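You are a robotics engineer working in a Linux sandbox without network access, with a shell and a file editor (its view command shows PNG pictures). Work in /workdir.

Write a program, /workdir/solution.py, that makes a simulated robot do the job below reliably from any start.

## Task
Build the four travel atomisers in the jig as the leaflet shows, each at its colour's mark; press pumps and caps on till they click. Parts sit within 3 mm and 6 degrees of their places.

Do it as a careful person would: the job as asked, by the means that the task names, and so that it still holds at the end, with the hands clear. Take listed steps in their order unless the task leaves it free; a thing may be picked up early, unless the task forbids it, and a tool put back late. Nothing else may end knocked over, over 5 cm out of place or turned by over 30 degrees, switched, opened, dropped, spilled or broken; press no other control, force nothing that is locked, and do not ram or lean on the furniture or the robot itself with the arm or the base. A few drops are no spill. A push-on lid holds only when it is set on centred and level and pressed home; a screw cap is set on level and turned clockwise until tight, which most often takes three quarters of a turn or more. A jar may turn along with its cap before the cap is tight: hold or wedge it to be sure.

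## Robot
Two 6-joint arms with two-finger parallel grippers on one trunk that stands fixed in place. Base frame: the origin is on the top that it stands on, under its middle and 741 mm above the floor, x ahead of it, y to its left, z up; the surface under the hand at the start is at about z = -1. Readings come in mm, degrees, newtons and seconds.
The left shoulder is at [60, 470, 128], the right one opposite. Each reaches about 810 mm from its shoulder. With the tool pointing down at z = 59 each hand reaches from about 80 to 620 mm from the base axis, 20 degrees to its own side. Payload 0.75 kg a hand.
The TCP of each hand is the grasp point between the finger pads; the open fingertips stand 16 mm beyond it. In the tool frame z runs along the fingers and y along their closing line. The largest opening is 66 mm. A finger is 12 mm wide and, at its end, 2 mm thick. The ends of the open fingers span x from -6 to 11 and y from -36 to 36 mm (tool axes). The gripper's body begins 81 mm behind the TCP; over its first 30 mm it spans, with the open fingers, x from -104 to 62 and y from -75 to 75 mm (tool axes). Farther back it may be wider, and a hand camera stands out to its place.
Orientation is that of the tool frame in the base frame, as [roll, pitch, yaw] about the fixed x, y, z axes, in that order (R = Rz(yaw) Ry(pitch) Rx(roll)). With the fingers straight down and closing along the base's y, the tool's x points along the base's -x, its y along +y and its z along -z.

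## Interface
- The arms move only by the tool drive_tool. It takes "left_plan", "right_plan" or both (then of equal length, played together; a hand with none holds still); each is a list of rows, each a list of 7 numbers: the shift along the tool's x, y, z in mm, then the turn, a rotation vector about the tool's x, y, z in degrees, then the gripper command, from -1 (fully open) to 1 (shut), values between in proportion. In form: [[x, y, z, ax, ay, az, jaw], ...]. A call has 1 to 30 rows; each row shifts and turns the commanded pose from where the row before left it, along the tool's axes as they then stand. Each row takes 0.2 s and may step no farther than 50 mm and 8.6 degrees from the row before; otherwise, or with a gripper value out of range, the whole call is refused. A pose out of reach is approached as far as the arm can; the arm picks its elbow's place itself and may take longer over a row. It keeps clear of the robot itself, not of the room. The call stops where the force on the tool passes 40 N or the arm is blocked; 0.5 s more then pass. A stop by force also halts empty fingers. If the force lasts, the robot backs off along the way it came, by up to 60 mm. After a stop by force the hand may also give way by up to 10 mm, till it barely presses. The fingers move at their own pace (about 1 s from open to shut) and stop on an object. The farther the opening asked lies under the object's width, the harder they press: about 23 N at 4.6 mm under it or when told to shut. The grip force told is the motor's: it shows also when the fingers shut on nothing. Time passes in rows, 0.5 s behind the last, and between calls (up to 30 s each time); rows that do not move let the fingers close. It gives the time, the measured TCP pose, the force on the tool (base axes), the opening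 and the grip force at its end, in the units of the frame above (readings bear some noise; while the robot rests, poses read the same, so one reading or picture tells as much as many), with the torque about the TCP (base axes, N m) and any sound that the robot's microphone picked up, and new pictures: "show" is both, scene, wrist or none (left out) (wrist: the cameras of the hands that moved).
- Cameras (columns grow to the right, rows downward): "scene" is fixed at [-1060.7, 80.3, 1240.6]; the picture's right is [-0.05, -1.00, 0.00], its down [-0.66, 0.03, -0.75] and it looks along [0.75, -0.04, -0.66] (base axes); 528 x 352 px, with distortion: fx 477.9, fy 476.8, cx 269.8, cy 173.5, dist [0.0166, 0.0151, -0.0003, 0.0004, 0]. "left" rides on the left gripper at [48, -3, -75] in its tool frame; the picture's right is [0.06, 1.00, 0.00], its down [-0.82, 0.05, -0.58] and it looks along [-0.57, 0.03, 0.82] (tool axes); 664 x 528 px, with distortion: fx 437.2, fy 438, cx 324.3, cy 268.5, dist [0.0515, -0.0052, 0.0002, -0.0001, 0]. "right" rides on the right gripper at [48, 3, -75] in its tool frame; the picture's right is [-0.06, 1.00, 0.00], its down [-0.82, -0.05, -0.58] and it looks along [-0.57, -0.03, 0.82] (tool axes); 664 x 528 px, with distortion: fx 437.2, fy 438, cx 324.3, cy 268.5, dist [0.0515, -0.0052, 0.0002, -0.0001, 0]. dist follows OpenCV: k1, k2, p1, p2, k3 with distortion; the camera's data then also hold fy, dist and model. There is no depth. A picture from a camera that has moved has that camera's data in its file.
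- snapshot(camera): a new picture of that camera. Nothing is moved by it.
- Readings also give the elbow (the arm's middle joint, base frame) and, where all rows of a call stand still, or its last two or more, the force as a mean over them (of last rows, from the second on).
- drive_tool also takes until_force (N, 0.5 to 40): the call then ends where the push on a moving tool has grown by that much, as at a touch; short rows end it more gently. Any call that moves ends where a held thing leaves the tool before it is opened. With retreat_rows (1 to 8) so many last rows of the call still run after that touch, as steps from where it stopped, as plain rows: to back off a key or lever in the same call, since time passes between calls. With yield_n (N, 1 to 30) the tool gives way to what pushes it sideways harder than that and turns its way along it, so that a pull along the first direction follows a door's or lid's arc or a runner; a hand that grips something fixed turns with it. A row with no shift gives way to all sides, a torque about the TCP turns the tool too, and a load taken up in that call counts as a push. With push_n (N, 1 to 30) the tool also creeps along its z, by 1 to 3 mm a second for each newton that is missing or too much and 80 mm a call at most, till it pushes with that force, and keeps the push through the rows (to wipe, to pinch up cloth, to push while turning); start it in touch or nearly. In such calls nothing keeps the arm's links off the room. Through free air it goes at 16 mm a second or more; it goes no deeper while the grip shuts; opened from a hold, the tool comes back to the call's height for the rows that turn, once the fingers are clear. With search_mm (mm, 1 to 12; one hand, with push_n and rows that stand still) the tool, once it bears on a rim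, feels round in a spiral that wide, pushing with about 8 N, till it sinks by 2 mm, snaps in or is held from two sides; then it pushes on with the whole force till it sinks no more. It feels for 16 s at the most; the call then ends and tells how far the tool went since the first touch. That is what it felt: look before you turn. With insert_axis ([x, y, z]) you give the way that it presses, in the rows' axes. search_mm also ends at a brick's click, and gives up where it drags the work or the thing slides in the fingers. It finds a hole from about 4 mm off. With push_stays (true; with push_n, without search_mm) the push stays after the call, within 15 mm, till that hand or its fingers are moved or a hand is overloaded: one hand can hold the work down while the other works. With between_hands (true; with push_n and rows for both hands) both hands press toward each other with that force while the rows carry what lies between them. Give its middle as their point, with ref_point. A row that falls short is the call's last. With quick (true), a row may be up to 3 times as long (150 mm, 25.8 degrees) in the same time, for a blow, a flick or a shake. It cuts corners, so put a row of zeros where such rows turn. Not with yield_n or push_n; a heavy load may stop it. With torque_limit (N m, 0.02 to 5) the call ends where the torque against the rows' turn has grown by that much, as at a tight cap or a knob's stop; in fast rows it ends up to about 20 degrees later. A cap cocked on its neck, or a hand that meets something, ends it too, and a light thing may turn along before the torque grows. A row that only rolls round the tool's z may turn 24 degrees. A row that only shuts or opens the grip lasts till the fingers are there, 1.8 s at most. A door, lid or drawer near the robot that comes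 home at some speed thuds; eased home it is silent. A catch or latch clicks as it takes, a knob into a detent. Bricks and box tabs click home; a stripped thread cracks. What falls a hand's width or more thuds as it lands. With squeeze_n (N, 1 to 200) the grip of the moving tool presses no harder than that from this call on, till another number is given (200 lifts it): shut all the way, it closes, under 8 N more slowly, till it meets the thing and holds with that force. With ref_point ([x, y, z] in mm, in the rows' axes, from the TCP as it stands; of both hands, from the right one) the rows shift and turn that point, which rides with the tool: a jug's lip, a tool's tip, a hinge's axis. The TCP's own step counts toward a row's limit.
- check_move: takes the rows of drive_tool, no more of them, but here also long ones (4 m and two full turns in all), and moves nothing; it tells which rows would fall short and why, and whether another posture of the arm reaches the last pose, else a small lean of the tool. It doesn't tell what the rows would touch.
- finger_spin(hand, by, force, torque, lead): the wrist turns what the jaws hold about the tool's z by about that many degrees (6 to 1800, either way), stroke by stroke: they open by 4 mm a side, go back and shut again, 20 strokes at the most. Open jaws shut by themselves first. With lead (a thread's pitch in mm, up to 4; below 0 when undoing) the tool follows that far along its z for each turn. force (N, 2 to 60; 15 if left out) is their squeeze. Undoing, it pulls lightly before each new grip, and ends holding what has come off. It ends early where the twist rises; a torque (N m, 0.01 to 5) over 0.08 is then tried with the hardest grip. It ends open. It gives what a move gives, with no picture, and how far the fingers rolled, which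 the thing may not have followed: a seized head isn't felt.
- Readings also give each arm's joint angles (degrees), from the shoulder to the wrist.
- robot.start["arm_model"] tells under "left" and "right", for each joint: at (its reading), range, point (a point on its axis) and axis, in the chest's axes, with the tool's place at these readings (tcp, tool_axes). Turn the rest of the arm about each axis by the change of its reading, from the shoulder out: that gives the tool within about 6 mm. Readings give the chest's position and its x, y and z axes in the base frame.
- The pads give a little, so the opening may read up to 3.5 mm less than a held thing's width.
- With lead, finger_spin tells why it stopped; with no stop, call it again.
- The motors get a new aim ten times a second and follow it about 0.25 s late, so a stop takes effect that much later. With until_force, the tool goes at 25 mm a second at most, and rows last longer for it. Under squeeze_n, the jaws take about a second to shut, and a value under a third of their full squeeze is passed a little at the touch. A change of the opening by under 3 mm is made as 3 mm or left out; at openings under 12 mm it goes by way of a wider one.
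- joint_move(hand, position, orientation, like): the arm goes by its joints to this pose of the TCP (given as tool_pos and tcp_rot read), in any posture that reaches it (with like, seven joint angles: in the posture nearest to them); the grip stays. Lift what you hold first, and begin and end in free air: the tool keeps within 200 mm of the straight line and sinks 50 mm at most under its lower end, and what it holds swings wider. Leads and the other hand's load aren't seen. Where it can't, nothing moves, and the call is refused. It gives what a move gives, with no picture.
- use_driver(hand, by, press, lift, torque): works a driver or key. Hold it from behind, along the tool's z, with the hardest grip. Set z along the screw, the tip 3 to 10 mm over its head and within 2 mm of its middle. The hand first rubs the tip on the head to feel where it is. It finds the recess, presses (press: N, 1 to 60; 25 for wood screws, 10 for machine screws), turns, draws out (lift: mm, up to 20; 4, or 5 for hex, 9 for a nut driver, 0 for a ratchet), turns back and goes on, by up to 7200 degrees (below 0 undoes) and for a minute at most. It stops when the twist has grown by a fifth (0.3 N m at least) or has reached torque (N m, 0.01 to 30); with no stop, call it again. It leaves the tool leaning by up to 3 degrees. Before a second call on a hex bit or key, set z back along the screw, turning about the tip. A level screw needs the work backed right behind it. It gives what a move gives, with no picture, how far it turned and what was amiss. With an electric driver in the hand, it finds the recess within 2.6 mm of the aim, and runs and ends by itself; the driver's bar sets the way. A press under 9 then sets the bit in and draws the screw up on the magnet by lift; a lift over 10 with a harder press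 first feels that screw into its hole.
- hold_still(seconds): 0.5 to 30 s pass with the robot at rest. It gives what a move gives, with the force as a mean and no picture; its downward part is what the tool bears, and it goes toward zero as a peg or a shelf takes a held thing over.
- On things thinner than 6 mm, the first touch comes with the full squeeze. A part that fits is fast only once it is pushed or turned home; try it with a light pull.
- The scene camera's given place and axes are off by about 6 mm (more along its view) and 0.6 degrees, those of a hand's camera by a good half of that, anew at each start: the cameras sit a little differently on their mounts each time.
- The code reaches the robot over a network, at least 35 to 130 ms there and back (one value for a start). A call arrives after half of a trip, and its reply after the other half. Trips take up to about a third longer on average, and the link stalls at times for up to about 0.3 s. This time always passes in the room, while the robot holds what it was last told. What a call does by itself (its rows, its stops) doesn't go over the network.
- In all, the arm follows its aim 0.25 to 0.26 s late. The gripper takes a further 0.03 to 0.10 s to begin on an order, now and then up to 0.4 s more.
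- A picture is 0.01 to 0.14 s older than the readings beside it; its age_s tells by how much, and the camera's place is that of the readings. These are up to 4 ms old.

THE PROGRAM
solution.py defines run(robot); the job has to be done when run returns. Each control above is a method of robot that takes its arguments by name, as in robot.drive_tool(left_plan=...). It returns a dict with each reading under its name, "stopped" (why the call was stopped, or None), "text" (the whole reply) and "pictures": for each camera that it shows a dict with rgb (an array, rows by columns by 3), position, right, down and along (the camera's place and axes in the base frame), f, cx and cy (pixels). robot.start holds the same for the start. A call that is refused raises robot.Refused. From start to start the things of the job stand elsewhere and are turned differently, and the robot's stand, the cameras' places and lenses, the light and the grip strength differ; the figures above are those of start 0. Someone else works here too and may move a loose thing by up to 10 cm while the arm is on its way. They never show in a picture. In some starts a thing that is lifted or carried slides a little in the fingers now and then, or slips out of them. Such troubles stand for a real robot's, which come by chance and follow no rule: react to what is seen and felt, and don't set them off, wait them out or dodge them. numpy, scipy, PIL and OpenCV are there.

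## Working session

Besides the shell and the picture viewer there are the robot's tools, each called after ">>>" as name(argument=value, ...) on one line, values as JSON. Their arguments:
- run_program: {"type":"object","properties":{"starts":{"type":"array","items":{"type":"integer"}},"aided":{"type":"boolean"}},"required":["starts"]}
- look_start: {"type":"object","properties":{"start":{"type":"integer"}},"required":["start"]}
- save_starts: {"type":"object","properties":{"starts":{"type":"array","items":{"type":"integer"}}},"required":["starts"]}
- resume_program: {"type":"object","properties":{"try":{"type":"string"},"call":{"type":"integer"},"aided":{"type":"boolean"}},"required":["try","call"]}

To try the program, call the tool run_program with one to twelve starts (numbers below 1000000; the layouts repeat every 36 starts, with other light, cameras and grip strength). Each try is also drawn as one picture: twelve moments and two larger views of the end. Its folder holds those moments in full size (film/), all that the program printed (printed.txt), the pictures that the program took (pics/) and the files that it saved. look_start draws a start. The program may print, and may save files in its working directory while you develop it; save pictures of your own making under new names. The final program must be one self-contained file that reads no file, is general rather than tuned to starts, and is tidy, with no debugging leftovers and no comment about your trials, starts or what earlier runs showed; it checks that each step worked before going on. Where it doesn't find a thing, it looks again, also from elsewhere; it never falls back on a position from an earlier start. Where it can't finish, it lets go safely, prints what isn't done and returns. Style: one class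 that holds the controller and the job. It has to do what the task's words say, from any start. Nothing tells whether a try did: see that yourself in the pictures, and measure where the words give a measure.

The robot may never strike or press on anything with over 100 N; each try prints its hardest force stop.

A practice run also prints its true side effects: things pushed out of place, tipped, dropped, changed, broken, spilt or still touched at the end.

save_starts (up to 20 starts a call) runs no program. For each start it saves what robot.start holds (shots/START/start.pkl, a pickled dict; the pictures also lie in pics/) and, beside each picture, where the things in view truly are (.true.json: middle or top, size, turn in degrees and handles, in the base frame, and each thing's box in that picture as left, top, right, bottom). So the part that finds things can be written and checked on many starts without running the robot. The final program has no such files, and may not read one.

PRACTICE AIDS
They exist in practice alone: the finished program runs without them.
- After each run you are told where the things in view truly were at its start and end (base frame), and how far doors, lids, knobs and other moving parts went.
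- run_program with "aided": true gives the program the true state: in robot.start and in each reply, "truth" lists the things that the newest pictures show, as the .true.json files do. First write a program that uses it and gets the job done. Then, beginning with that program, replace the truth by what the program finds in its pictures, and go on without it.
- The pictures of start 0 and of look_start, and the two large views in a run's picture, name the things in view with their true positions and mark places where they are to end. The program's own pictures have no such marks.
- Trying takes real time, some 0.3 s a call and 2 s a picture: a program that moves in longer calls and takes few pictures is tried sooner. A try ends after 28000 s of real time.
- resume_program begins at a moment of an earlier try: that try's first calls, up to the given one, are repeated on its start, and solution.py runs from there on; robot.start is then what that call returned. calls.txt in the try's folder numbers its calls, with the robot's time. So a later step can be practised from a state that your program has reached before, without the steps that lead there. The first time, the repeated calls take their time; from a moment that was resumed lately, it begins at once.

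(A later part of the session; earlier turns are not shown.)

```bash
cd /workdir; sed -n 1,480p dev/job.py
```

```text
"""Builds four travel atomisers in their jig: shells, vials, pumps, caps.

Lengths are in mm, angles in degrees, poses are 4x4 matrices in the base frame.
"""
from functools import lru_cache
from itertools import islice, product
from types import SimpleNamespace as Record

import cv2
import numpy as np
from numpy.linalg import inv, norm
from scipy.spatial.transform import Rotation

# ------------------------------------------------------------------ geometry


def shift(x=0.0, y=0.0, z=0.0):
    pose = np.eye(4)
    pose[:3, 3] = x, y, z
    return pose


def turn(x=0.0, y=0.0, z=0.0):
    pose = np.eye(4)
    pose[:3, :3] = cv2.Rodrigues(np.radians([x, y, z], dtype=float))[0]
    return pose


def to_pose(vector):
    pose = turn(*vector[3:])
    pose[:3, 3] = vector[:3]
    return pose


def to_vector(pose):
    return np.concatenate([pose[:3, 3], np.degrees(cv2.Rodrigues(pose[:3, :3])[0].ravel())])


def apply(pose, points):
    return np.asarray(points, float) @ pose[:3, :3].T + pose[:3, 3]


def unit(vectors):
    return vectors / np.maximum(norm(vectors, axis=-1, keepdims=True), 1e-12)


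def bearing(vector):
    return np.degrees(np.arctan2(vector[1], vector[0]))


def grid(*axes):
    return np.stack(np.meshgrid(*axes, indexing="ij"), -1).reshape(-1, len(axes)).astype(float)


def blend(start, end, share):
    step = to_vector(inv(start) @ end)
    return start @ to_pose(step * share)


def box(pose, half):
    return Record(inverse=inv(pose), half=np.array(half, float), round=False)


def cylinder(pose, low, high, radius):
    return Record(inverse=inv(pose @ shift(z=(low + high) / 2)),
                  half=np.array([radius, radius, (high - low) / 2]), round=True)


def placed(solids, pose):
    return [Record(inverse=solid.inverse @ inv(pose), half=solid.half, round=solid.round) for solid in solids]


def distance_to(solids, points):
    """Signed distance of each point from the nearest of these boxes and cylinders."""
    inverses = np.array([solid.inverse for solid in solids])
    local = np.abs(inverses[:, :3, :3] @ points.T + inverses[:, :3, 3:])
    rounds = np.array([solid.round for solid in solids])
    local[rounds, 0] = np.hypot(local[rounds, 0], local[rounds, 1])
    local[rounds, 1] = 0
    excess = local - np.array([solid.half for solid in solids])[..., None]
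    return (norm(np.maximum(excess, 0), axis=1) + np.minimum(excess.max(1), 0)).min(0)


def hidden_by(solid, eye, points, margin=0.0):
    """Which points the solid, grown by the margin, hides from the eye."""
    start, half = apply(solid.inverse, eye), solid.half + margin
    ray = apply(solid.inverse, points) - start + 1e-9
    a, b = (-half - start) / ray, (half - start) / ray
    enter, leave = np.minimum(a, b).max(-1), np.maximum(a, b).min(-1)
    if solid.round:
        square = (ray[..., :2] ** 2).sum(-1)
        nearest = -(ray[..., :2] @ start[:2]) / square
        spread = nearest ** 2 - (start[:2] @ start[:2] - half[0] ** 2) / square
        spread = np.sqrt(np.maximum(spread, 0))
        enter, leave = np.maximum(enter, nearest - spread), np.minimum(leave, nearest + spread)
    return np.maximum(enter, 0) < np.minimum(leave, 1)


# ----------------------------------------------------------------- the robot

SIDE = {"left": -1, "right": 1}
OTHER = {"left": "right", "right": "left"}
UPPER_ARM, FOREARM, HAND_LENGTH = (59.55, 300.0), 300.0, 199.7
JOINT_LOW = np.array([-150, -100, 46, -110, 18, -171])
JOINT_HIGH = np.array([150, 66, 168, 110, 120, 171])
PAD_X, FINGERTIP, FULL_OPENING = 2.5, 16.0, 66.0
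STIFFNESS = np.radians([130, 265, 227, 20, 37, 20])
PINCH = np.array([PAD_X, 0.0, 12.0])
PARKED = np.array([-10.0, -30, 110, 0, 95, 0])
DOWN = turn(y=180)


def shoulder(hand):
    return np.array([60.0, -470.0 * SIDE[hand], 128.0])


def arm_frames(hand, joints):
    """The poses of the elbow and of the tool."""
    side = SIDE[hand]
    elbow = (shift(*shoulder(hand)) @ turn(z=side * joints[0]) @ turn(y=joints[1])
             @ shift(UPPER_ARM[0], 0, UPPER_ARM[1]) @ turn(y=joints[2]))
    tool = (elbow @ shift(z=FOREARM) @ turn(z=side * joints[3]) @ turn(y=joints[4])
            @ turn(z=side * joints[5]) @ shift(z=HAND_LENGTH))
    return elbow, tool


def forward(hand, joints):
    return arm_frames(hand, joints)[1]


def inverse(hand, tool):
    """Elbow-up joint angles for a tool pose; a stretched arm where it is out of reach."""
    side = SIDE[hand]
    wrist = apply(tool, [0, 0, -HAND_LENGTH]) - shoulder(hand)
    upper, span, crank = norm(UPPER_ARM), norm(wrist), bearing(UPPER_ARM[::-1])
    bend, rise = np.degrees(np.arccos(np.clip([
        (span ** 2 - upper ** 2 - FOREARM ** 2) / (2 * upper * FOREARM),
        (span ** 2 + upper ** 2 - FOREARM ** 2) / (2 * upper * span)], -1, 1)))
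    lift = bearing([wrist[2], norm(wrist[:2])]) - rise - crank
    rest = (turn(z=bearing(wrist)) @ turn(y=lift + bend + crank)).T @ tool
    return np.array([side * bearing(wrist), lift, bend + crank, side * bearing(rest[:2, 2]),
                     np.degrees(np.arccos(np.clip(rest[2, 2], -1, 1))),
                     side * bearing([-rest[2, 0], rest[2, 1]])])


def gravity_load(joints):
    """Roughly the torque of the arm's own weight on each joint, N m."""
    lift, fore, roll, pitch = np.radians([joints[1], joints[1] + joints[2], joints[3], joints[4]])
    hand = 0.7 * (np.sin(fore) * np.cos(pitch) + np.cos(fore) * np.sin(pitch) * np.cos(roll))
    elbow = 3.55 * np.sin(fore) + hand
    return np.array([0, 6.3 * np.sin(lift + 0.2) + elbow, elbow,
                     -0.7 * np.sin(fore) * np.sin(pitch) * np.sin(roll),
                     0.7 * (np.cos(fore) * np.sin(pitch) + np.sin(fore) * np.cos(pitch) * np.cos(roll)), 0])


def sag(joints):
    """How far the soft joints rest from their command under the arm's weight."""
    return np.array([0, 0.28, 0, 0, -0.08, 0]) + np.array([0, 0.15, 0.115, 0.9, 0.57, 0]) * gravity_load(joints)


def friction(joints):
    """How far a moving joint trails its command."""
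    load = np.abs(gravity_load(joints))
    return np.array([0.18, 0.57, 0.14, 0.17, 0.27, 0.17]) + np.array([0, 0.085, 0.1, 0, 0, 0]) * load


def within_limits(joints):
    lift, fore = np.radians([joints[1], joints[1] + joints[2]])
    wrist_radius = UPPER_ARM[0] * np.cos(lift) + UPPER_ARM[1] * np.sin(lift) + FOREARM * np.sin(fore)
    return wrist_radius > 100 and (joints > JOINT_LOW).all() and (joints < JOINT_HIGH).all()


def raised(hand, joints, height):
    """The posture with the tool higher by so much, leaning outward where the reach asks for it."""
    tool, waist = forward(hand, joints), turn(z=SIDE[hand] * joints[0])
    for lean in range(0, 40, 4):
        above = waist @ turn(y=-lean) @ waist.T @ tool
        above[:3, 3] = tool[:3, 3] + [0, 0, height]
        if within_limits(inverse(hand, above)):
            return inverse(hand, above)
    return joints


HAND_BODY = np.array([(52, 0, -83, 18), (35, 0, -98, 18), (-86, -10, -117, 31), (-86, 10, -117, 31), (-52, 0, -120, 28),
                      (0, 0, -125, 44), (0, 0, -165, 42), (0, 0, -200, 44),
                      *grid([-11, 11], np.linspace(-60, 60, 6), [-88], [20])])


@lru_cache(maxsize=None)
def hand_balls(opening):
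    """Balls (x, y, z, radius) that cover the hand's body and its fingers, in the tool's frame."""
    balls = list(HAND_BODY)
    for back in (1, 5, 10, 16, 24, 34, 46, 60, 74):
        radius, width = 1 + 0.127 * back, 6 + 0.32 * back
        balls += [(PAD_X + x * (width - radius), y * (opening / 2 + 0.07 * back + radius), FINGERTIP - back, radius)
                  for x, y in grid([-1, 0, 1], [-1, 1])]
    return np.array(balls, float)


def camera_mount(hand):
    return shift(48.2, 2.6 * SIDE[hand], -74.9) @ turn(z=3.4 * SIDE[hand]) @ turn(y=-35.1) @ turn(z=90)


# ------------------------------------------------------------------ the work

COLOURS = ("pink", "gold", "teal", "purple")
TINTS = {"vial": "glass", "pump": "black"}
HUES = {"pink": 340, "gold": 42, "teal": 177, "purple": 272, "glass": 195}
HOLE_Y = np.array([81.0, 27.0, -27.0, -81.0])
HOLE_RADIUS, HOLE_DEPTH, JIG_HEIGHT = 13.8, 15.0, 21.0
MARK_X, MARK_Z, MARK_HALF = -21.0, 1.1, (4.0, 15.0)
JIG_X, JIG_HALF = -2.0, (26.0, 112.0, 10.0)
LEAFLET_LEAN = turn(y=32.5)
MAP_X, MAP_Y, MAP_CELL = np.arange(-80, 760, 4), np.arange(-620, 620, 4), 4.0


def rectangle(x, y, z, half, spacing):
    """Points round a level rectangle and their outward normals."""
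    points, normals = [], []
    for axis in (0, 1):
        count = max(3, int(2 * half[1 - axis] / spacing))
        along = np.linspace(-1, 1, count) * (half[1 - axis] - 1.5)
        for sign in (-1, 1):
            normal = sign * np.eye(3)[axis]
            points.append([x, y, z] + normal * half[axis] + np.outer(along, np.eye(3)[1 - axis]))
            normals.append(np.tile(normal, (count, 1)))
    return np.vstack(points), np.vstack(normals)


def ring(count):
    angle = np.arange(count) * 2 * np.pi / count
    return np.stack([np.cos(angle), np.sin(angle), 0 * angle], -1)


def jig_edges(eye):
    """The jig's clean edges as seen from the eye: points and directions to their brighter side."""
    points, normals = [], []
    for y in HOLE_Y:
        mark, outward = rectangle(MARK_X, y, MARK_Z, MARK_HALF, 2.5)
        points.append(mark)
        normals.append(-outward)
    for edge, outward in [([0, y, 0] + HOLE_RADIUS * ring(36), ring(36)) for y in HOLE_Y] + [
            rectangle(JIG_X, 0, 0, JIG_HALF, 4)]:
        far_side = (unit(eye - edge) * outward).sum(1) < -0.08
        points.append(edge[far_side])
        normals.append(outward[far_side])
    return np.vstack(points), np.vstack(normals)


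def turned_shape(sections, rims):
    """A part made of cylinders (low, high, radius) along z, with sharp rims (height, radius)."""
    circles = [(ring(int(3.2 * radius) + 4), height, radius) for height, radius in rims]
    return Record(sections=sections, length=sections[-1][1], radius=max(section[2] for section in sections),
                  solids=[cylinder(np.eye(4), *section) for section in sections],
                  points=np.vstack([radius * circle + [0, 0, height] for circle, height, radius in circles]),
                  tangents=np.vstack([np.cross([0, 0, 1], circle) for circle, _, _ in circles]))


def block_shape(length, width, height):
    half = np.array([length, width, height]) / 2
    points, tangents = [], []
    for axis in range(3):
        edges = grid(*[np.arange(2 - size, size - 1, 4) if each == axis else [-size, size]
                       for each, size in enumerate(half)])
        points.append(edges + [0, 0, half[2]])
        tangents.append(np.tile(np.eye(3)[axis], (len(edges), 1)))
    return Record(sections=[], length=height, solids=[box(shift(z=half[2]), half)],
                  points=np.vstack(points), tangents=np.vstack(tangents))


def leaflet_shape():
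    """The leaflet's board, from the middle of its lower edge, and the prop behind it."""
    edges = [rectangle(0, 157, 0, (210, 157), 8), rectangle(-127, 65, 0, (69, 14), 8)]
    face = LEAFLET_LEAN[:3, [1, 2, 0]]
    return Record(sections=[], solids=[box(LEAFLET_LEAN @ shift(3, 0, 157), (3, 210, 157)),
                                       box(shift(150, 0, 80), (45, 190, 80))],
                  points=np.vstack([points for points, _ in edges]) @ face.T,
                  tangents=np.vstack([np.cross(normals, [0, 0, 1]) for _, normals in edges]) @ face.T)


def outline(shape, eye):
    """The edges and contours of a shape that show from the eye: points and tangents."""
    points, tangents = [shape.points], [shape.tangents]
    for low, high, radius in shape.sections:
        if norm(eye[:2]) > 1.5 * radius:
            heights = np.arange(low + 1.5, high - 1, 2.0 / max(norm(unit(eye)[:2]), 0.2))
            for side in (-1, 1):
                angle = np.radians(bearing(eye)) + side * np.arccos(radius / norm(eye[:2]))
                points.append(grid([radius * np.cos(angle)], [radius * np.sin(angle)], heights))
                tangents.append(grid([0], [0], np.ones(len(heights))))
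    points, tangents = np.vstack(points), np.vstack(tangents)
    shown = ~np.any([hidden_by(solid, eye, points + 0.5 * unit(eye - points), -0.35) for solid in shape.solids], 0)
    return points[shown], tangents[shown]


SHAPES = {
    "shell": turned_shape([(0.6, 49.8, 12.88), (49.8, 57, 10.75)],
                          [(0.8, 12.88), (49.6, 12.88), (50, 10.75), (57.4, 10.6), (56.9, 9)]),
    "vial": turned_shape([(0, 61, 8.47), (61, 69.5, 6.15)],
                         [(0.8, 8.4), (0.8, 8.4), (17.3, 8.55), (30.35, 8.55), (43.4, 8.55), (54.4, 8.65),
                          (59.4, 8.7), (62.5, 6.25), (70, 6.2), (69.4, 3.9)]),
    "pump": turned_shape([(0, 46, 1.2), (46, 54.5, 2.8), (54.5, 63.5, 9.16), (63.5, 77.8, 5.36)],
                         [(54.45, 9.2), (64.25, 8.2), (64.3, 5.43), (78.05, 4.72)]),
    "cap": turned_shape([(0, 42.8, 13), (42.8, 44, 11.87)], [(0, 13), (0, 11.6), (41.35, 13), (44.05, 11.87)]),
    "vial rack": block_shape(190, 48, 28),
    "pump rack": block_shape(190, 52, 60),
    "leaflet": leaflet_shape(),
}


KINDS = ("shell", "vial", "pump", "cap")
# grip: height of the pinch over the part's foot; width: there; seat: height of the foot over the hole's floor;
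# depth: from where it enters to its seat; proud: how far it rests above the seat until it is pressed;
# body: the section that has the part's colour; match: the share of its outline that a picture must confirm.
BUILD = {
    "shell": Record(grip=37, width=26, seat=0, depth=16, proud=0, body=0, match=0.55, clear=0.7),
    "vial": Record(grip=60, width=17, seat=3, depth=55, proud=0, body=0, match=0.5, clear=0.74),
    "pump": Record(grip=72.5, width=11, seat=12, depth=61, proud=2, body=3, match=0.55, clear=0.76),
    "cap": Record(grip=30, width=26, seat=50, depth=40, proud=2, body=0, match=0.55, clear=0.78),
}
RACK_SLOTS, RACK_FLOOR = (-72, -24, 24, 72), {"vial": 5, "pump": 6}
LEANS = (-130, -110, -90, -70, -55, -45, -32, -15, 0, 10, 18, 25, 32, 45, 55, 70, 90, 110, 130)
SPREAD = 14


def place_at(pose, depth=0, hosts=(), hole=None, slot=None):
    """Where a part rests: how deep it sits there, the parts under it, the jig's hole or the rack's slot."""
    return Record(pose=pose, depth=depth, hosts=hosts, hole=hole, slot=slot)


def slant(pose):
    return np.degrees(np.arccos(np.clip(pose[2, 2], -1, 1)))


def lying(pose):
    return 45 < slant(pose) < 135


def middle_of(part, pose):
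    return apply(pose, [0, 0, SHAPES[part.kind].length / 2])


def on_table(point):
    return -120 < point[0] < 680 and abs(point[1]) < 620


def coloured(view, rgb, colour, saturation):
    """1 where these pixels of a picture have the colour, fading to 0."""
    hue, strength, value = cv2.split(cv2.cvtColor(rgb.astype(np.float32), cv2.COLOR_RGB2HSV))
    if colour == "black":
        return np.clip((0.62 - value / view.light) / 0.14, 0, 1) * (strength < 0.4)
    if colour == "glass":
        strength = 3.5 * strength
    off = 180 - np.abs(180 - np.abs(hue - HUES[colour]))
    return (np.clip((32 - off) / 8, 0, 1) * np.clip((strength - saturation) / 0.1 + 0.5, 0, 1)
            * np.clip((strength * value - 6) / 6, 0, 1))


def sample(image, pixels):
    shape = pixels.shape[:-1]
    pixels = np.clip(pixels, -9, 9999).astype(np.float32).reshape(-1, shape[-1], 2)
    return cv2.remap(image, pixels, None, cv2.INTER_LINEAR).reshape(shape + image.shape[2:])


Setback = RuntimeError


class AtomiserBuilder:
    """The controller of both arms and the job."""

    def __init__(self, robot):
        self.robot = robot
        self.reading = robot.start
        self.sent = {hand: self.read_pose(hand) for hand in SIDE}
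        self.adrift = set()
        self.jaw = {hand: FULL_OPENING for hand in SIDE}
        self.errors = {hand: np.zeros(18) for hand in SIDE}
        self.drift = {hand: np.zeros(6) for hand in SIDE}
        self.white = {}
        self.heard = ""
        self.jig = None
        self.marks = []
        self.jig_sightings = []
        self.table = -5.0
        self.views = []
        self.parts = [Record(kind=kind, colour=TINTS.get(kind, colour), slot=slot if kind in RACK_FLOOR else None,
                             pose=None, depth=0, sure=False, done=False, misses=0)
                      for kind in KINDS for colour, slot in zip(COLOURS, RACK_SLOTS)]
        self.stacks = [[] for _ in HOLE_Y]
        self.fixtures = {}
        self.load = {hand: None for hand in SIDE}
        self.active = None
        self.random = np.random.default_rng(0)

    # ---------------------------------------------------------- kinematics

    def read_pose(self, hand):
        pose = shift(*self.reading[hand + "_tool_pos"])
        pose[:3, :3] = Rotation.from_euler("xyz", self.reading[hand + "_tcp_rot"], degrees=True).as_matrix()
        return pose

    def joints(self, hand):
        return inverse(hand, self.read_pose(hand))

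    def opening(self, hand):
        return self.reading[hand + "_grip_width"]

    def tool(self, hand, joints=None):
        """Where the tool truly is at these joint readings."""
        return forward(hand, self.true_joints(hand, self.joints(hand) if joints is None else joints))

    def true_joints(self, hand, joints):
        return joints + self.errors[hand][:6] + self.errors[hand][6:12] * gravity_load(joints)

    def joints_for(self, hand, tool):
        """The joint readings at which the tool truly has this pose."""
        joints, errors = inverse(hand, tool), self.errors[hand]
        return joints - errors[:6] - errors[6:12] * gravity_load(joints - errors[:6])

    def mount(self, hand):
        return camera_mount(hand) @ to_pose(self.errors[hand][12:])

    def camera(self, view):
        return self.tool(view.hand, view.joints) @ self.mount(view.hand)

    # -------------------------------------------------------------- motion

    def drive(self, hand, poses, **options):
        """Sends commanded poses as rows; tells whether they ran without a stop."""
        jaw = float(1 - 2 * self.jaw[hand] / FULL_OPENING)
        for first in range(0, len(poses), 30):
            path = [self.sent[hand], *poses[first:first + 30]]
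            rows = [[*to_vector(inv(a) @ b).tolist(), jaw] for a, b in zip(path, path[1:])]
            self.reading = self.robot.drive_tool(**{hand + "_plan": rows}, **options)
            self.sent[hand] = path[-1]
            self.heard += self.reading["text"]
            astray = norm(self.read_pose(hand)[:3, 3] - self.sent[hand][:3, 3]) > 70
            stopped = self.reading["stopped"] or "out of reach" in self.reading["text"] or astray
            if stopped or hand in self.adrift:
                self.synchronise(hand)
            if self.load[hand] and not self.holding(hand, self.load[hand].part.kind):
                raise Setback("the %s has slipped out of the fingers" % self.load[hand].part.kind)
            if stopped:
                return False
        return True

    def drive_joints(self, hand, waypoints, step=35.0, rest=0):
        """Moves the command through joint angles, no more than step mm a row."""
        poses, start = [], inverse(hand, self.sent[hand])
        for end in waypoints:
            count = 1
            while True:
                path = [forward(hand, joints) for joints in np.linspace(start, end, count + 1)]
                steps = np.array([to_vector(inv(a) @ b) for a, b in zip(path, path[1:])])
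                excess = max(norm(steps[:, :3], axis=1).max() / step, norm(steps[:, 3:], axis=1).max() / 8.3)
                if excess <= 1:
                    break
                count = max(count + 1, int(count * excess))
            poses += path[1:]
            start = end
        return self.drive(hand, poses + poses[-1:] * rest)

    def synchronise(self, hand, command=None):
        """Makes the robot's commanded pose a known one: the given one, or that for where the arm now rests."""
        pose = self.sent[hand] = forward(hand, self.neutral(hand, self.joints(hand))) if command is None else command
        try:
            self.reading = self.robot.joint_move(
                hand=hand, position=pose[:3, 3].tolist(),
                orientation=Rotation.from_matrix(pose[:3, :3]).as_euler("xyz", degrees=True).tolist(),
                like=list(self.reading[hand + "_joint angles"]))
            self.adrift.discard(hand)
        except self.robot.Refused:
            self.adrift.add(hand)

    def neutral(self, hand, joints):
        """The command that just bears the arm's weight at these joint angles."""
        return joints - sag(joints) - self.drift[hand]

    def lead(self, hand, start, end, share=1.0):
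        """The command that brings the joints from start to end against their friction."""
```

```bash
cd /workdir; sed -n 480,920p dev/job.py
```

```text
        """The command that brings the joints from start to end against their friction."""
        return self.neutral(hand, end) + share * friction(end) * np.clip((end - start) / 0.04, -1, 1)

    def glide(self, hand, tool, step=10.0):
        """Moves the tool along a straight line."""
        start = self.tool(hand)
        change = to_vector(inv(start) @ tool)
        count = int(max(norm(change[:3]) / step, norm(change[3:]) / 6)) + 1
        path = [self.joints_for(hand, blend(start, tool, share)) for share in np.linspace(0, 1, count + 1)]
        if self.drive_joints(hand, [self.lead(hand, a, b, 0.85) for a, b in zip(path, path[1:])], 45):
            way = np.sign(path[-1] - path[-2])
            self.learn_drift(hand, way * (way * (path[-1] - path[0]) > 0.8) * np.eye(6)[1])

    def learn_drift(self, hand, way):
        """Notes how far the joints that have just moved this way rest from where they were expected."""
        joints = self.joints(hand)
        surplus = joints - inverse(hand, self.sent[hand]) - sag(joints) + way * friction(joints) - self.drift[hand]
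        self.drift[hand] = np.clip(self.drift[hand] + 0.35 * np.abs(way) * np.clip(surplus, -0.4, 0.4), -0.8, 0.8)

    def set_jaws(self, hand, opening):
        self.jaw[hand] = opening
        self.drive(hand, [self.sent[hand]] * 3)

    def joint_step(self, hand, point, goal):
        """The change of waist, shoulder and wrist pitch that brings a point of the tool to the goal,
        and how far each of these moves it."""
        joints, now = self.joints(hand), apply(self.tool(hand), point)
        slopes = self.slopes(hand, joints, point)
        step = np.zeros(6)
        step[[0, 1, 4]] = np.linalg.solve(slopes[:, [0, 1, 4]], goal - now)
        return step, np.abs(step) * norm(slopes, axis=0)

    def slopes(self, hand, joints, point):
        """How a point of the tool moves with each joint, mm a degree."""
        places = np.array([apply(self.tool(hand, joints + 0.1 * change), point) for change in np.eye(7, 6)])
        return (places[:6] - places[6]).T / 0.1

    def nudge(self, hand, step):
        """Turns some joints a little and leaves the rest to stick; learns how the command drifts."""
        before, way = self.joints(hand), np.sign(step)
        command = self.neutral(hand, before + step) + friction(before) * np.where(way, way, [0, 0.4, 0, 0, 0, 0])
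        if self.drive_joints(hand, [command]):
            change = self.joints(hand) - before
            moved = np.abs(change) > [0.06, 0.1, 0.15, 0.12, 0.15, 0.2]
            self.drift[hand] -= ~moved * way * [0.035, 0.15, 0, 0, 0.07, 0]
            self.learn_drift(hand, moved * np.sign(change))

    def align(self, hand, point, goal, tolerance):
        """Brings a point of the tool to where turning the shoulder alone will lower it on to the goal."""
        for attempt in range(12):
            step, lengths = self.joint_step(hand, point, goal)
            if attempt and norm(lengths[[0, 4]]) < tolerance * (1 + attempt / 10):
                break
            self.nudge(hand, step * (lengths > 0.6 * tolerance) * [1, 0, 0, 0, 1, 0])

    def rise(self, hand, point, height):
        """Lifts a point of the tool by the shoulder alone till it is above that height."""
        for _ in range(6):
            if apply(self.tool(hand), point)[2] < height:
                self.nudge(hand, np.eye(6)[1] * -0.25)

    def sink(self, hand, point, height, depth=0.0):
        """Lowers a point of the tool by the shoulder alone to that height, and so much deeper unless something
        bears it; gives how far it falls short."""
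        drift, stuck = self.drift[hand].copy(), 0
        gap = lowest = apply(self.tool(hand), point)[2] - height + depth
        while gap > 1 and stuck < (5 if gap > depth + 3 else 3):
            rate = -self.slopes(hand, self.joints(hand), point)[2, 1]
            self.nudge(hand, np.eye(6)[1] * np.clip(gap / rate, 0.15 * (1 + stuck), 0.45))
            gap = apply(self.tool(hand), point)[2] - height + depth
            stuck, lowest = 0 if gap < lowest - 0.7 else stuck + 1, min(gap, lowest)
        if stuck:
            self.drift[hand] = drift
        return gap

    # ---------------------------------------------------- keeping clear

    def obstacles(self, without=(), guesses=True):
        """Solids for all that is known on the table, and for the room that what isn't found yet may take."""
        solids = [cylinder(shift(), -20, 42, 54), cylinder(shift(), 42, 140, 45), cylinder(shift(), 140, 900, 32)]
        for hand in SIDE:
            base = shift(*shoulder(hand)[:2])
            solids += [cylinder(base, -20, 70, 80), cylinder(base, 70, 150, 104)]
        for name, pose in self.fixtures.items():
            solids += placed(SHAPES[name].solids, pose)
        for part in self.parts:
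            if part.pose is not None and not any(part is other for other in without):
                solids += placed(SHAPES[part.kind].solids, part.pose)
        if self.jig is not None:
            solids.append(box(self.jig @ shift(JIG_X, 0, -9), JIG_HALF))
            solids.append(box(self.jig @ shift(JIG_X, 0, -17), (24, 132, 4)))
        if guesses and "leaflet" not in self.fixtures:
            solids += [box(shift(720, 0, 0), (300, 450, 270)), box(shift(650, 0, 0), (300, 450, 150))]
        return solids

    def clearance(self, hand, postures, solids, opening=FULL_OPENING, load=None):
        """The room between the solids and the forearm, hand and load, for each posture."""
        balls = hand_balls(round(opening))
        if load is not None:
            balls = np.vstack([balls] + [[*apply(load.held, [0, 0, height]), radius]
                                         for low, high, radius in SHAPES[load.part.kind].sections
                                         for height in np.linspace(low + radius / 2, high - radius / 2, 4)])
        centres = []
        for joints in postures:
            elbow, tool = arm_frames(hand, self.true_joints(hand, joints))
            centres += [apply(tool, balls[:, :3]), elbow[:3, 3] + np.outer(np.arange(0, 300, 50), elbow[:3, 2])]
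        radii = np.append(balls[:, 3], np.full(6, 42))
        return (distance_to(solids, np.vstack(centres)).reshape(len(postures), -1) - radii).min(1)

    def route(self, hand, start, end):
        """Joint waypoints from start to end with the most room round the hand."""
        solids, load, opening = self.obstacles(), self.load[hand], max(self.opening(hand), self.jaw[hand])
        unseen = [box(shift(z=self.table + (25 if self.missing() else -10)), (2000, 2000, 50))]
        ends = np.array([forward(hand, joints)[:2, 3] for joints in (start, end)])

        def shortfall(waypoints):
            path = np.vstack([np.linspace(a, b, int(np.abs((b - a) / [2, 2, 2, 4, 4, 8]).max()) + 2)
                              for a, b in zip([start] + waypoints, waypoints)])
            away = norm(np.array([forward(hand, joints)[:2, 3] for joints in path])[:, None] - ends, axis=-1)
            lacks = []
            for things, climb in [(solids, 0.15), (unseen, 1.0)]:
                room = self.clearance(hand, path, things, opening, load)
                lacks.append(np.minimum((room[[0, -1]] - 3 + climb * away).min(1), 25) - room)
            return np.max(lacks)

        def by_way_of(first, hubs, last):
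            return ([raised(hand, start, first)] if first > 0 else []) + hubs + (
                [raised(hand, end, last)] if last > 0 else []) + [end]

        def candidates():
            for first, last in [(0, 0), (40, 0), (0, 40), (40, 40), (90, 0), (0, 90), (90, 90), (140, 140)]:
                yield by_way_of(first, [], last)
            for _ in range(60):
                share, radius, height, first, last = self.random.uniform([0, 170, 190, -40, -40], [1, 400, 330, 120, 120])
                between = start + share * (end - start)
                between[0] = min(between[0], self.random.uniform(45, 110))
                hub = inverse(hand, shift(*shoulder(hand)[:2]) @ turn(z=SIDE[hand] * between[0])
                              @ shift(radius, 0, height) @ turn(y=-10) @ DOWN @ turn(z=SIDE[hand] * between[5]))
                yield by_way_of(first, [hub], last)

        tried = []
        for waypoints in candidates():
            tried.append((shortfall(waypoints), waypoints))
            if tried[-1][0] <= 0:
                break
        lack, waypoints = min(tried, key=lambda each: each[0])
        if lack > 18:
            raise Setback("the %s arm finds no free way" % hand)
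        return waypoints

    def travel(self, hand, joints):
        """Brings the arm to a posture through free air, with the other arm out of the way."""
        if self.active == OTHER[hand]:
            self.park(self.active)
        self.active = hand
        for _ in range(3):
            for waypoint in self.route(hand, self.joints(hand), joints):
                start = self.joints(hand)
                path = [self.lead(hand, start, start + share * (waypoint - start), 0.8) for share in (0.02, 1)]
                if not self.drive_joints(hand, path):
                    break
            else:
                self.synchronise(hand, self.sent[hand])
                return
        raise Setback("the %s arm is blocked" % hand)

    def park(self, hand):
        self.travel(hand, PARKED)
        self.active = None

    def loose(self):
        """The parts that no hand holds."""
        return [part for part in self.parts if not any(load and load.part is part for load in self.load.values())]

    def vantages(self, hand, point, distance, lowest):
        """Postures, in random order, from which the hand's camera has the point in clear view."""
        solids = self.obstacles()
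        screens = [solid for solid in solids if distance_to([solid], point[None])[0] > (24 if solid.round else 3)]
        for _ in range(2500):
            rotation = (turn(z=self.random.uniform(-180, 180)) @ turn(y=self.random.uniform(-40, 30))
                        @ turn(x=self.random.normal() * 10) @ DOWN)
            eye = point - apply(rotation @ turn(y=-18), [0, 0, distance * self.random.uniform(0.9, 1.1)])
            tool = shift(*(eye - apply(rotation, camera_mount(hand)[:3, 3]))) @ rotation
            joints = self.joints_for(hand, tool)
            if (within_limits(joints) and tool[2, 3] > self.table + lowest
                    and self.clearance(hand, [joints], solids)[0] > 22
                    and not any(hidden_by(solid, eye, point[None], 2)[0] for solid in screens)):
                yield Record(hand=hand, joints=joints, sight=unit(point - eye))

    def look_at(self, point, distance, hands=SIDE, lowest=120, cost=None):
        """Goes to the handiest vantage of a point and takes a picture; None where there is no vantage."""
        point = np.array(point, float)

        def effort(vantage):
            change = np.abs((vantage.joints - self.joints(vantage.hand)) * [1, 1, 1, 0.7, 0.7, 0.5]).max()
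            return (change + 60 * (vantage.hand != self.active)) / 100 + (cost(vantage) if cost else 0)

        options = [each for hand in hands for each in islice(self.vantages(hand, point, distance, lowest), 60)]
        if not options:
            return None
        best = min(options, key=effort)
        self.jaw[best.hand] = FULL_OPENING
        self.travel(best.hand, best.joints)
        return self.look(best.hand)

    # -------------------------------------------------------------- seeing

    def look(self, hand):
        """Takes a picture with the hand at rest."""
        self.drive(hand, [self.sent[hand]] * 2, show="wrist")
        pictures = self.reading.get("pictures") or self.robot.snapshot(camera=hand)["pictures"]
        return self.make_view(hand, pictures[hand])

    def make_view(self, hand, picture):
        view = Record(hand=hand, joints=self.joints(hand), opening=self.opening(hand),
                      focal=np.array([picture["f"], picture.get("fy", picture["f"])]),
                      centre=np.array([picture["cx"], picture["cy"]]),
                      distortion=np.array(picture.get("dist", np.zeros(5)), float))
        raw = np.asarray(picture["rgb"])
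        view.free = self.finger_mask(view, raw.shape[:2])
        if hand not in self.white:
            pixels = raw[view.free > 0][::7].astype(float) + 1
            pixels = pixels[(pixels.max(1) < 250) & (pixels.min(1) > 50)]
            self.white[hand] = np.median(pixels / pixels.mean(1, keepdims=True), 0)
        view.rgb = cv2.transform(raw, np.diag(self.white[hand].min() / self.white[hand]))
        view.light = np.median(view.rgb[view.free > 0][::9].max(1))
        return view

    def finger_mask(self, view, shape):
        """255 where the fingers leave the picture free."""
        mask = np.full(shape, 255, np.uint8)
        calibrated = any(seen.view.hand == view.hand for seen in self.jig_sightings)
        margin = 1.2 if calibrated else 5.0
        blade = np.vstack([grid([-3 - margin, 8 + margin], [-margin, 2 + margin], [16.5 + margin]),
                           grid([-22 - margin, 24 + margin], [4.5 - margin, 24 + margin], [-48])])
        root = grid([-22 - margin, 25.5 + margin], [4.5 - margin, 26], [-48, -60])
        for side in (-1, 1):
            for corners in (blade, root):
                corners = (corners + [0, view.opening / 2, 0]) * [1, side, 1]
                pixels = self.project(view, apply(inv(self.mount(view.hand)), corners))
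                cv2.fillConvexPoly(mask, cv2.convexHull(np.clip(pixels, -9999, 9999).astype(np.int32)), 0)
        mask[:2] = mask[-2:] = mask[:, :2] = mask[:, -2:] = 0
        return mask

    @staticmethod
    def project(view, points):
        """Pixels of points given in the camera's frame."""
        flat = points[..., :2] / np.maximum(points[..., 2:], 1.0)
        square = np.minimum((flat ** 2).sum(-1, keepdims=True), 1.2)
        return flat * (1 + view.distortion[0] * square + view.distortion[1] * square ** 2) * view.focal + view.centre

    def on_plane(self, view, pixels, height):
        """Where the rays of these pixels meet a level plane."""
        bent = (np.asarray(pixels, float) - view.centre) / view.focal
        flat = bent
        for _ in range(3):
            square = (flat ** 2).sum(-1, keepdims=True)
            flat = bent / (1 + view.distortion[0] * square + view.distortion[1] * square ** 2)
        camera = self.camera(view)
        rays = np.concatenate([flat, np.ones_like(square)], -1) @ camera[:3, :3].T
        return camera[:3, 3] + rays * (height - camera[2, 3]) / np.minimum(rays[..., 2:], -0.05)

    @staticmethod
    def colour_mask(view, colour, saturation=0.3):
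        """1 where the picture has the colour, fading to 0."""
        return coloured(view, cv2.GaussianBlur(view.rgb.astype(np.float32), (0, 0), 0.9), colour, saturation)

    def match_edges(self, view, image, seen_from, points, tangents, reach, signed):
        """Seeks the picture's edge across each model point: its pixel, normal and strength."""
        pixels = self.project(view, apply(seen_from, points))
        along = unit(self.project(view, apply(seen_from, points + 0.1 * tangents)) - pixels)
        normals = np.stack([along[:, 1], -along[:, 0]], -1)
        offsets = np.arange(-reach - 1.5, reach + 1.6, 0.5)
        line = pixels[:, None] + offsets[:, None] * normals[:, None]
        profile = sample(image, line)
        slope = profile[:, 4:] - profile[:, :-4]
        slope = slope if signed else norm(slope, axis=-1)
        offsets = offsets[3:-3]
        before, peak, after = slope[:, :-2], slope[:, 1:-1], slope[:, 2:]
        merit = np.where((peak >= before) & (peak > after), peak, 0) / (1 + (offsets / reach) ** 2)
        best = np.arange(len(points)), merit.argmax(1)
        bend = np.minimum(before[best] - 2 * peak[best] + after[best], -1e-6)
        found = offsets[best[1]] + np.clip(0.25 * (before[best] - after[best]) / bend, -0.5, 0.5)
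        strength = merit[best] * (sample(view.free, line).min(1) == 255)
        return pixels + found[:, None] * normals, normals, strength

    def edge_equations(self, view, seen_from, points, pixels, normals):
        """Misfit of model points across their edges, and its slope by the model's own shift and turn."""
        local = apply(seen_from, points)
        misfit = ((self.project(view, local) - pixels) * normals).sum(1)
        pull = np.column_stack([normals, -(normals * local[:, :2]).sum(1) / local[:, 2]])
        pull = (pull * view.focal[0] / local[:, 2:]) @ seen_from[:3, :3]
        return misfit, np.hstack([pull, np.radians(np.cross(points, pull))])

    def fit(self, shape, pose, views, pivot, doubt, screens=(), held=False):
        """Fits a shape's pose to pictures; returns it and the share of its outline that agrees.

        doubt bounds the shift and turn along the pivot's axes. With held, poses are in the tool's frame.
        """
        doubt = np.array(doubt, float) + 0.01
        offset = inv(pivot) @ pose
        cameras = [self.mount(view.hand) if held else self.camera(view) for view in views]
        images = [cv2.GaussianBlur(view.rgb.astype(np.float32), (0, 0), 0.8) for view in views]

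        def shown(view, camera, change):
            now = pivot @ to_pose(change) @ offset
            points, tangents = outline(shape, (inv(now) @ camera)[:3, 3])
            clear = sample(view.free, self.project(view, apply(inv(camera) @ now, points))) == 255
            for solid in screens:
                clear &= ~hidden_by(solid, camera[:3, 3], apply(now, points), -0.3)
            return apply(offset, points[clear]), tangents[clear] @ offset[:3, :3].T

        def refine(change):
            prior, agreeing = np.diag((2 / doubt) ** 2), []
            for reach in (7, 5, 3, 2, 2):
                matches = []
                for view, camera, image in zip(views, cameras, images):
                    points, tangents = shown(view, camera, change)
                    if len(points) > 12:
                        seen_from = inv(camera) @ pivot
                        matches.append((view, seen_from, points, *self.match_edges(
                            view, image, seen_from @ to_pose(change), points, tangents, reach, False)))
                if not matches:
                    return pose, 0.0
                for _ in range(2):
                    information, pull, agreeing = prior, prior @ change, []
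                    for view, seen_from, points, pixels, across, strength in matches:
                        misfit, slope = self.edge_equations(view, seen_from @ to_pose(change), points, pixels, across)
                        weight = np.clip((strength - 4) / 16, 0, 1) / (1 + (3 * misfit / reach) ** 2)
                        information = information + slope.T * weight @ slope
                        pull = pull + slope.T @ (weight * misfit)
                        agreeing.append((strength > 7) & (np.abs(misfit) < 1.2))
                    change = change - np.linalg.solve(information, pull)
            return pivot @ to_pose(change) @ offset, np.concatenate(agreeing).mean()

        points, tangents = shown(views[-1], cameras[-1], np.zeros(6))
        starts = self.likely_changes(views[-1], inv(cameras[-1]) @ pivot, points, tangents, doubt)
        return max((refine(change) for change in starts), key=lambda result: result[1])

    def likely_changes(self, view, seen_from, points, tangents, doubt):
        """Tries a grid of shifts and turns of an outline; gives the few that meet the most contrast."""
        if len(points) < 12:
            return [np.zeros(6)]
        points, tangents = points[::len(points) // 90 + 1], tangents[::len(points) // 90 + 1]
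        pixels = self.project(view, apply(seen_from, points))
        across = unit(self.project(view, apply(seen_from, points + 0.1 * tangents)) - pixels)[:, ::-1] * [1, -1]
        rate = np.sqrt((self.edge_equations(view, seen_from, points, pixels, across)[1] ** 2).mean(0)) + 1e-6
        step = 2.0
        while np.prod(2 * np.floor(doubt * rate / step) + 1) > 3000:
            step *= 1.15
        changes = grid(*[np.arange(-count, count + 1) for count in np.floor(doubt * rate / step)]) * step / rate
        turns = Rotation.from_rotvec(changes[:, 3:], degrees=True).as_matrix()
        pixels = self.project(view, apply(seen_from, points @ turns.transpose(0, 2, 1) + changes[:, None, :3]))
        image = cv2.GaussianBlur(view.rgb.astype(np.float32), (0, 0), 1.0)
        contrast = norm(sample(image, pixels + step * across) - sample(image, pixels - step * across), axis=-1)
        scores = np.where(sample(view.free, pixels) == 255, contrast / (contrast + 25), 0.3).mean(1)
        likely = []
        while len(likely) < 3 and scores.max() > 0:
            likely.append(changes[scores.argmax()])
            scores[norm(pixels - pixels[scores.argmax()], axis=-1).mean(1) < 2.5 * step] = 0
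        return likely

    # ------------------------------------------------- jig and calibration

    def jig_contrast(self, view, pose, moves):
        """How well the picture shows the jig's edges for each shift of this pose."""
        seen_from = inv(self.camera(view)) @ pose
        points, normals = jig_edges(inv(seen_from)[:3, 3])
        weight = np.where(points[::2, 2] > 0, 1.0, 0.4)
        light = np.log(cv2.GaussianBlur(view.rgb.max(2).astype(np.float32), (0, 0), 1.2) + 10)
        bright, dark = (self.project(view, apply(seen_from, (points + side * normals)[::2] + moves[:, None]))
                        for side in (1.8, -1.8))
        free = np.minimum(sample(view.free, bright), sample(view.free, dark)) == 255
        return (np.clip(sample(light, bright) - sample(light, dark), -0.3, 0.3) * free) @ weight / (0.3 * weight.sum())

    def spot_jig(self, view):
        """The best guess at the jig in this picture, starting from any of its marks: (score, pose)."""
        best = 0.0, None
        moves = grid([-2, 0, 2], [-2, 0, 2], [0])
        for colour in COLOURS:
            mask = (self.colour_mask(view, colour, 0.18) > 0.5) & (view.free > 0)
            for contour in cv2.findContours(mask.astype(np.uint8), cv2.RETR_EXTERNAL, cv2.CHAIN_APPROX_SIMPLE)[0]:
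                if cv2.contourArea(contour) < 60:
                    continue
                for height in self.table + np.array([8, 20, 32]):
                    flat = self.on_plane(view, contour[:, 0], height)[:, :2].astype(np.float32)
                    middle, size, angle = cv2.minAreaRect(flat)
                    if not (24 < max(size) < 38 and 4 < min(size) < 13):
                        continue
                    angle += 90 * (size[0] > size[1])
                    for yaw, y in grid(angle + np.array([-2, 0, 2, 178, 180, 182]), HOLE_Y):
                        pose = shift(*middle, height) @ turn(z=yaw) @ shift(-MARK_X, -y)
                        scores = self.jig_contrast(view, pose, moves)
                        if scores.max() > best[0]:
                            best = scores.max(), pose @ shift(*moves[scores.argmax()])
        return best

    def read_marks(self, view, seen_from):
        """The colour of the mark at each hole; None where it doesn't show."""
        pixels = self.project(view, apply(seen_from, grid([MARK_X], HOLE_Y, [MARK_Z])[:, None]
                                          + grid([-1.5, 1.5], np.linspace(-12, 12, 7), [0])))
        shares = np.array([(sample(self.colour_mask(view, colour, 0.13), pixels) * (sample(view.free, pixels) == 255)).mean(1)
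                           for colour in COLOURS])
        return [COLOURS[share.argmax()] if share.max() > 0.4 else None for share in shares.T]

    def sight_jig(self, view, pose, doubt, screens=()):
        """Measures the jig's pose in a picture, up to doubt mm from where it is expected, and keeps it."""
        if doubt > 3:
            span = np.arange(-doubt, doubt + 1, 2.0)
            moves = grid(span, span, np.linspace(-0.5, 0.5, 5) * doubt)
            pose = pose @ shift(*moves[self.jig_contrast(view, pose, moves).argmax()])
        start = inv(self.camera(view)) @ pose
        points, normals = jig_edges(inv(start)[:3, 3])
        clear = sample(view.free, self.project(view, apply(start, points))) == 255
        for solid in screens:
            clear &= ~hidden_by(solid, self.camera(view)[:3, 3], apply(pose, points))
        if clear.sum() < 50:
            return False
        points, tangents = points[clear], np.cross(normals[clear], [0, 0, 1])
        light = cv2.GaussianBlur(view.rgb.max(2).astype(np.float32), (0, 0), 0.7)
        prior, change = np.diag(np.array([1, 1, 1, 4, 4, 4]) / doubt) ** 2, np.zeros(6)
        for reach in (8, 6, 4, 3, 2, 2) if doubt > 3 else (5, 3, 2, 2):
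            pixels, across, strength = self.match_edges(
                view, light, start @ to_pose(change), points, tangents, reach, True)
            for _ in range(3):
                misfit, slope = self.edge_equations(view, start @ to_pose(change), points, pixels, across)
                weight = (strength > 4) / (1 + (4 * misfit / reach) ** 2)
                information = slope.T * weight @ slope
                change -= np.linalg.solve(information + prior, slope.T @ (weight * misfit) + prior @ change)
        agreeing = (strength > 4) & (np.abs(misfit) < 1)
        if agreeing.sum() < 45 or agreeing.mean() < 0.55:
            return False
        marks = self.read_marks(view, start @ to_pose(change))
        if not self.marks and set(marks) == set(COLOURS):
            self.marks, self.jig = marks, pose
        if sum(1 if seen == known else -1 for seen, known in zip(marks, self.marks) if seen) <= 0:
            return False
        spread = inv(information + 1e-3 * np.eye(6)) + np.diag([0.2, 0.2, 0.3, 0.1, 0.4, 0.06]) ** 2
        self.jig_sightings.append(Record(view=Record(hand=view.hand, joints=view.joints),
                                         slope=None, seen=start @ to_pose(change), weight=np.linalg.cholesky(inv(spread)).T))
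        return True
```

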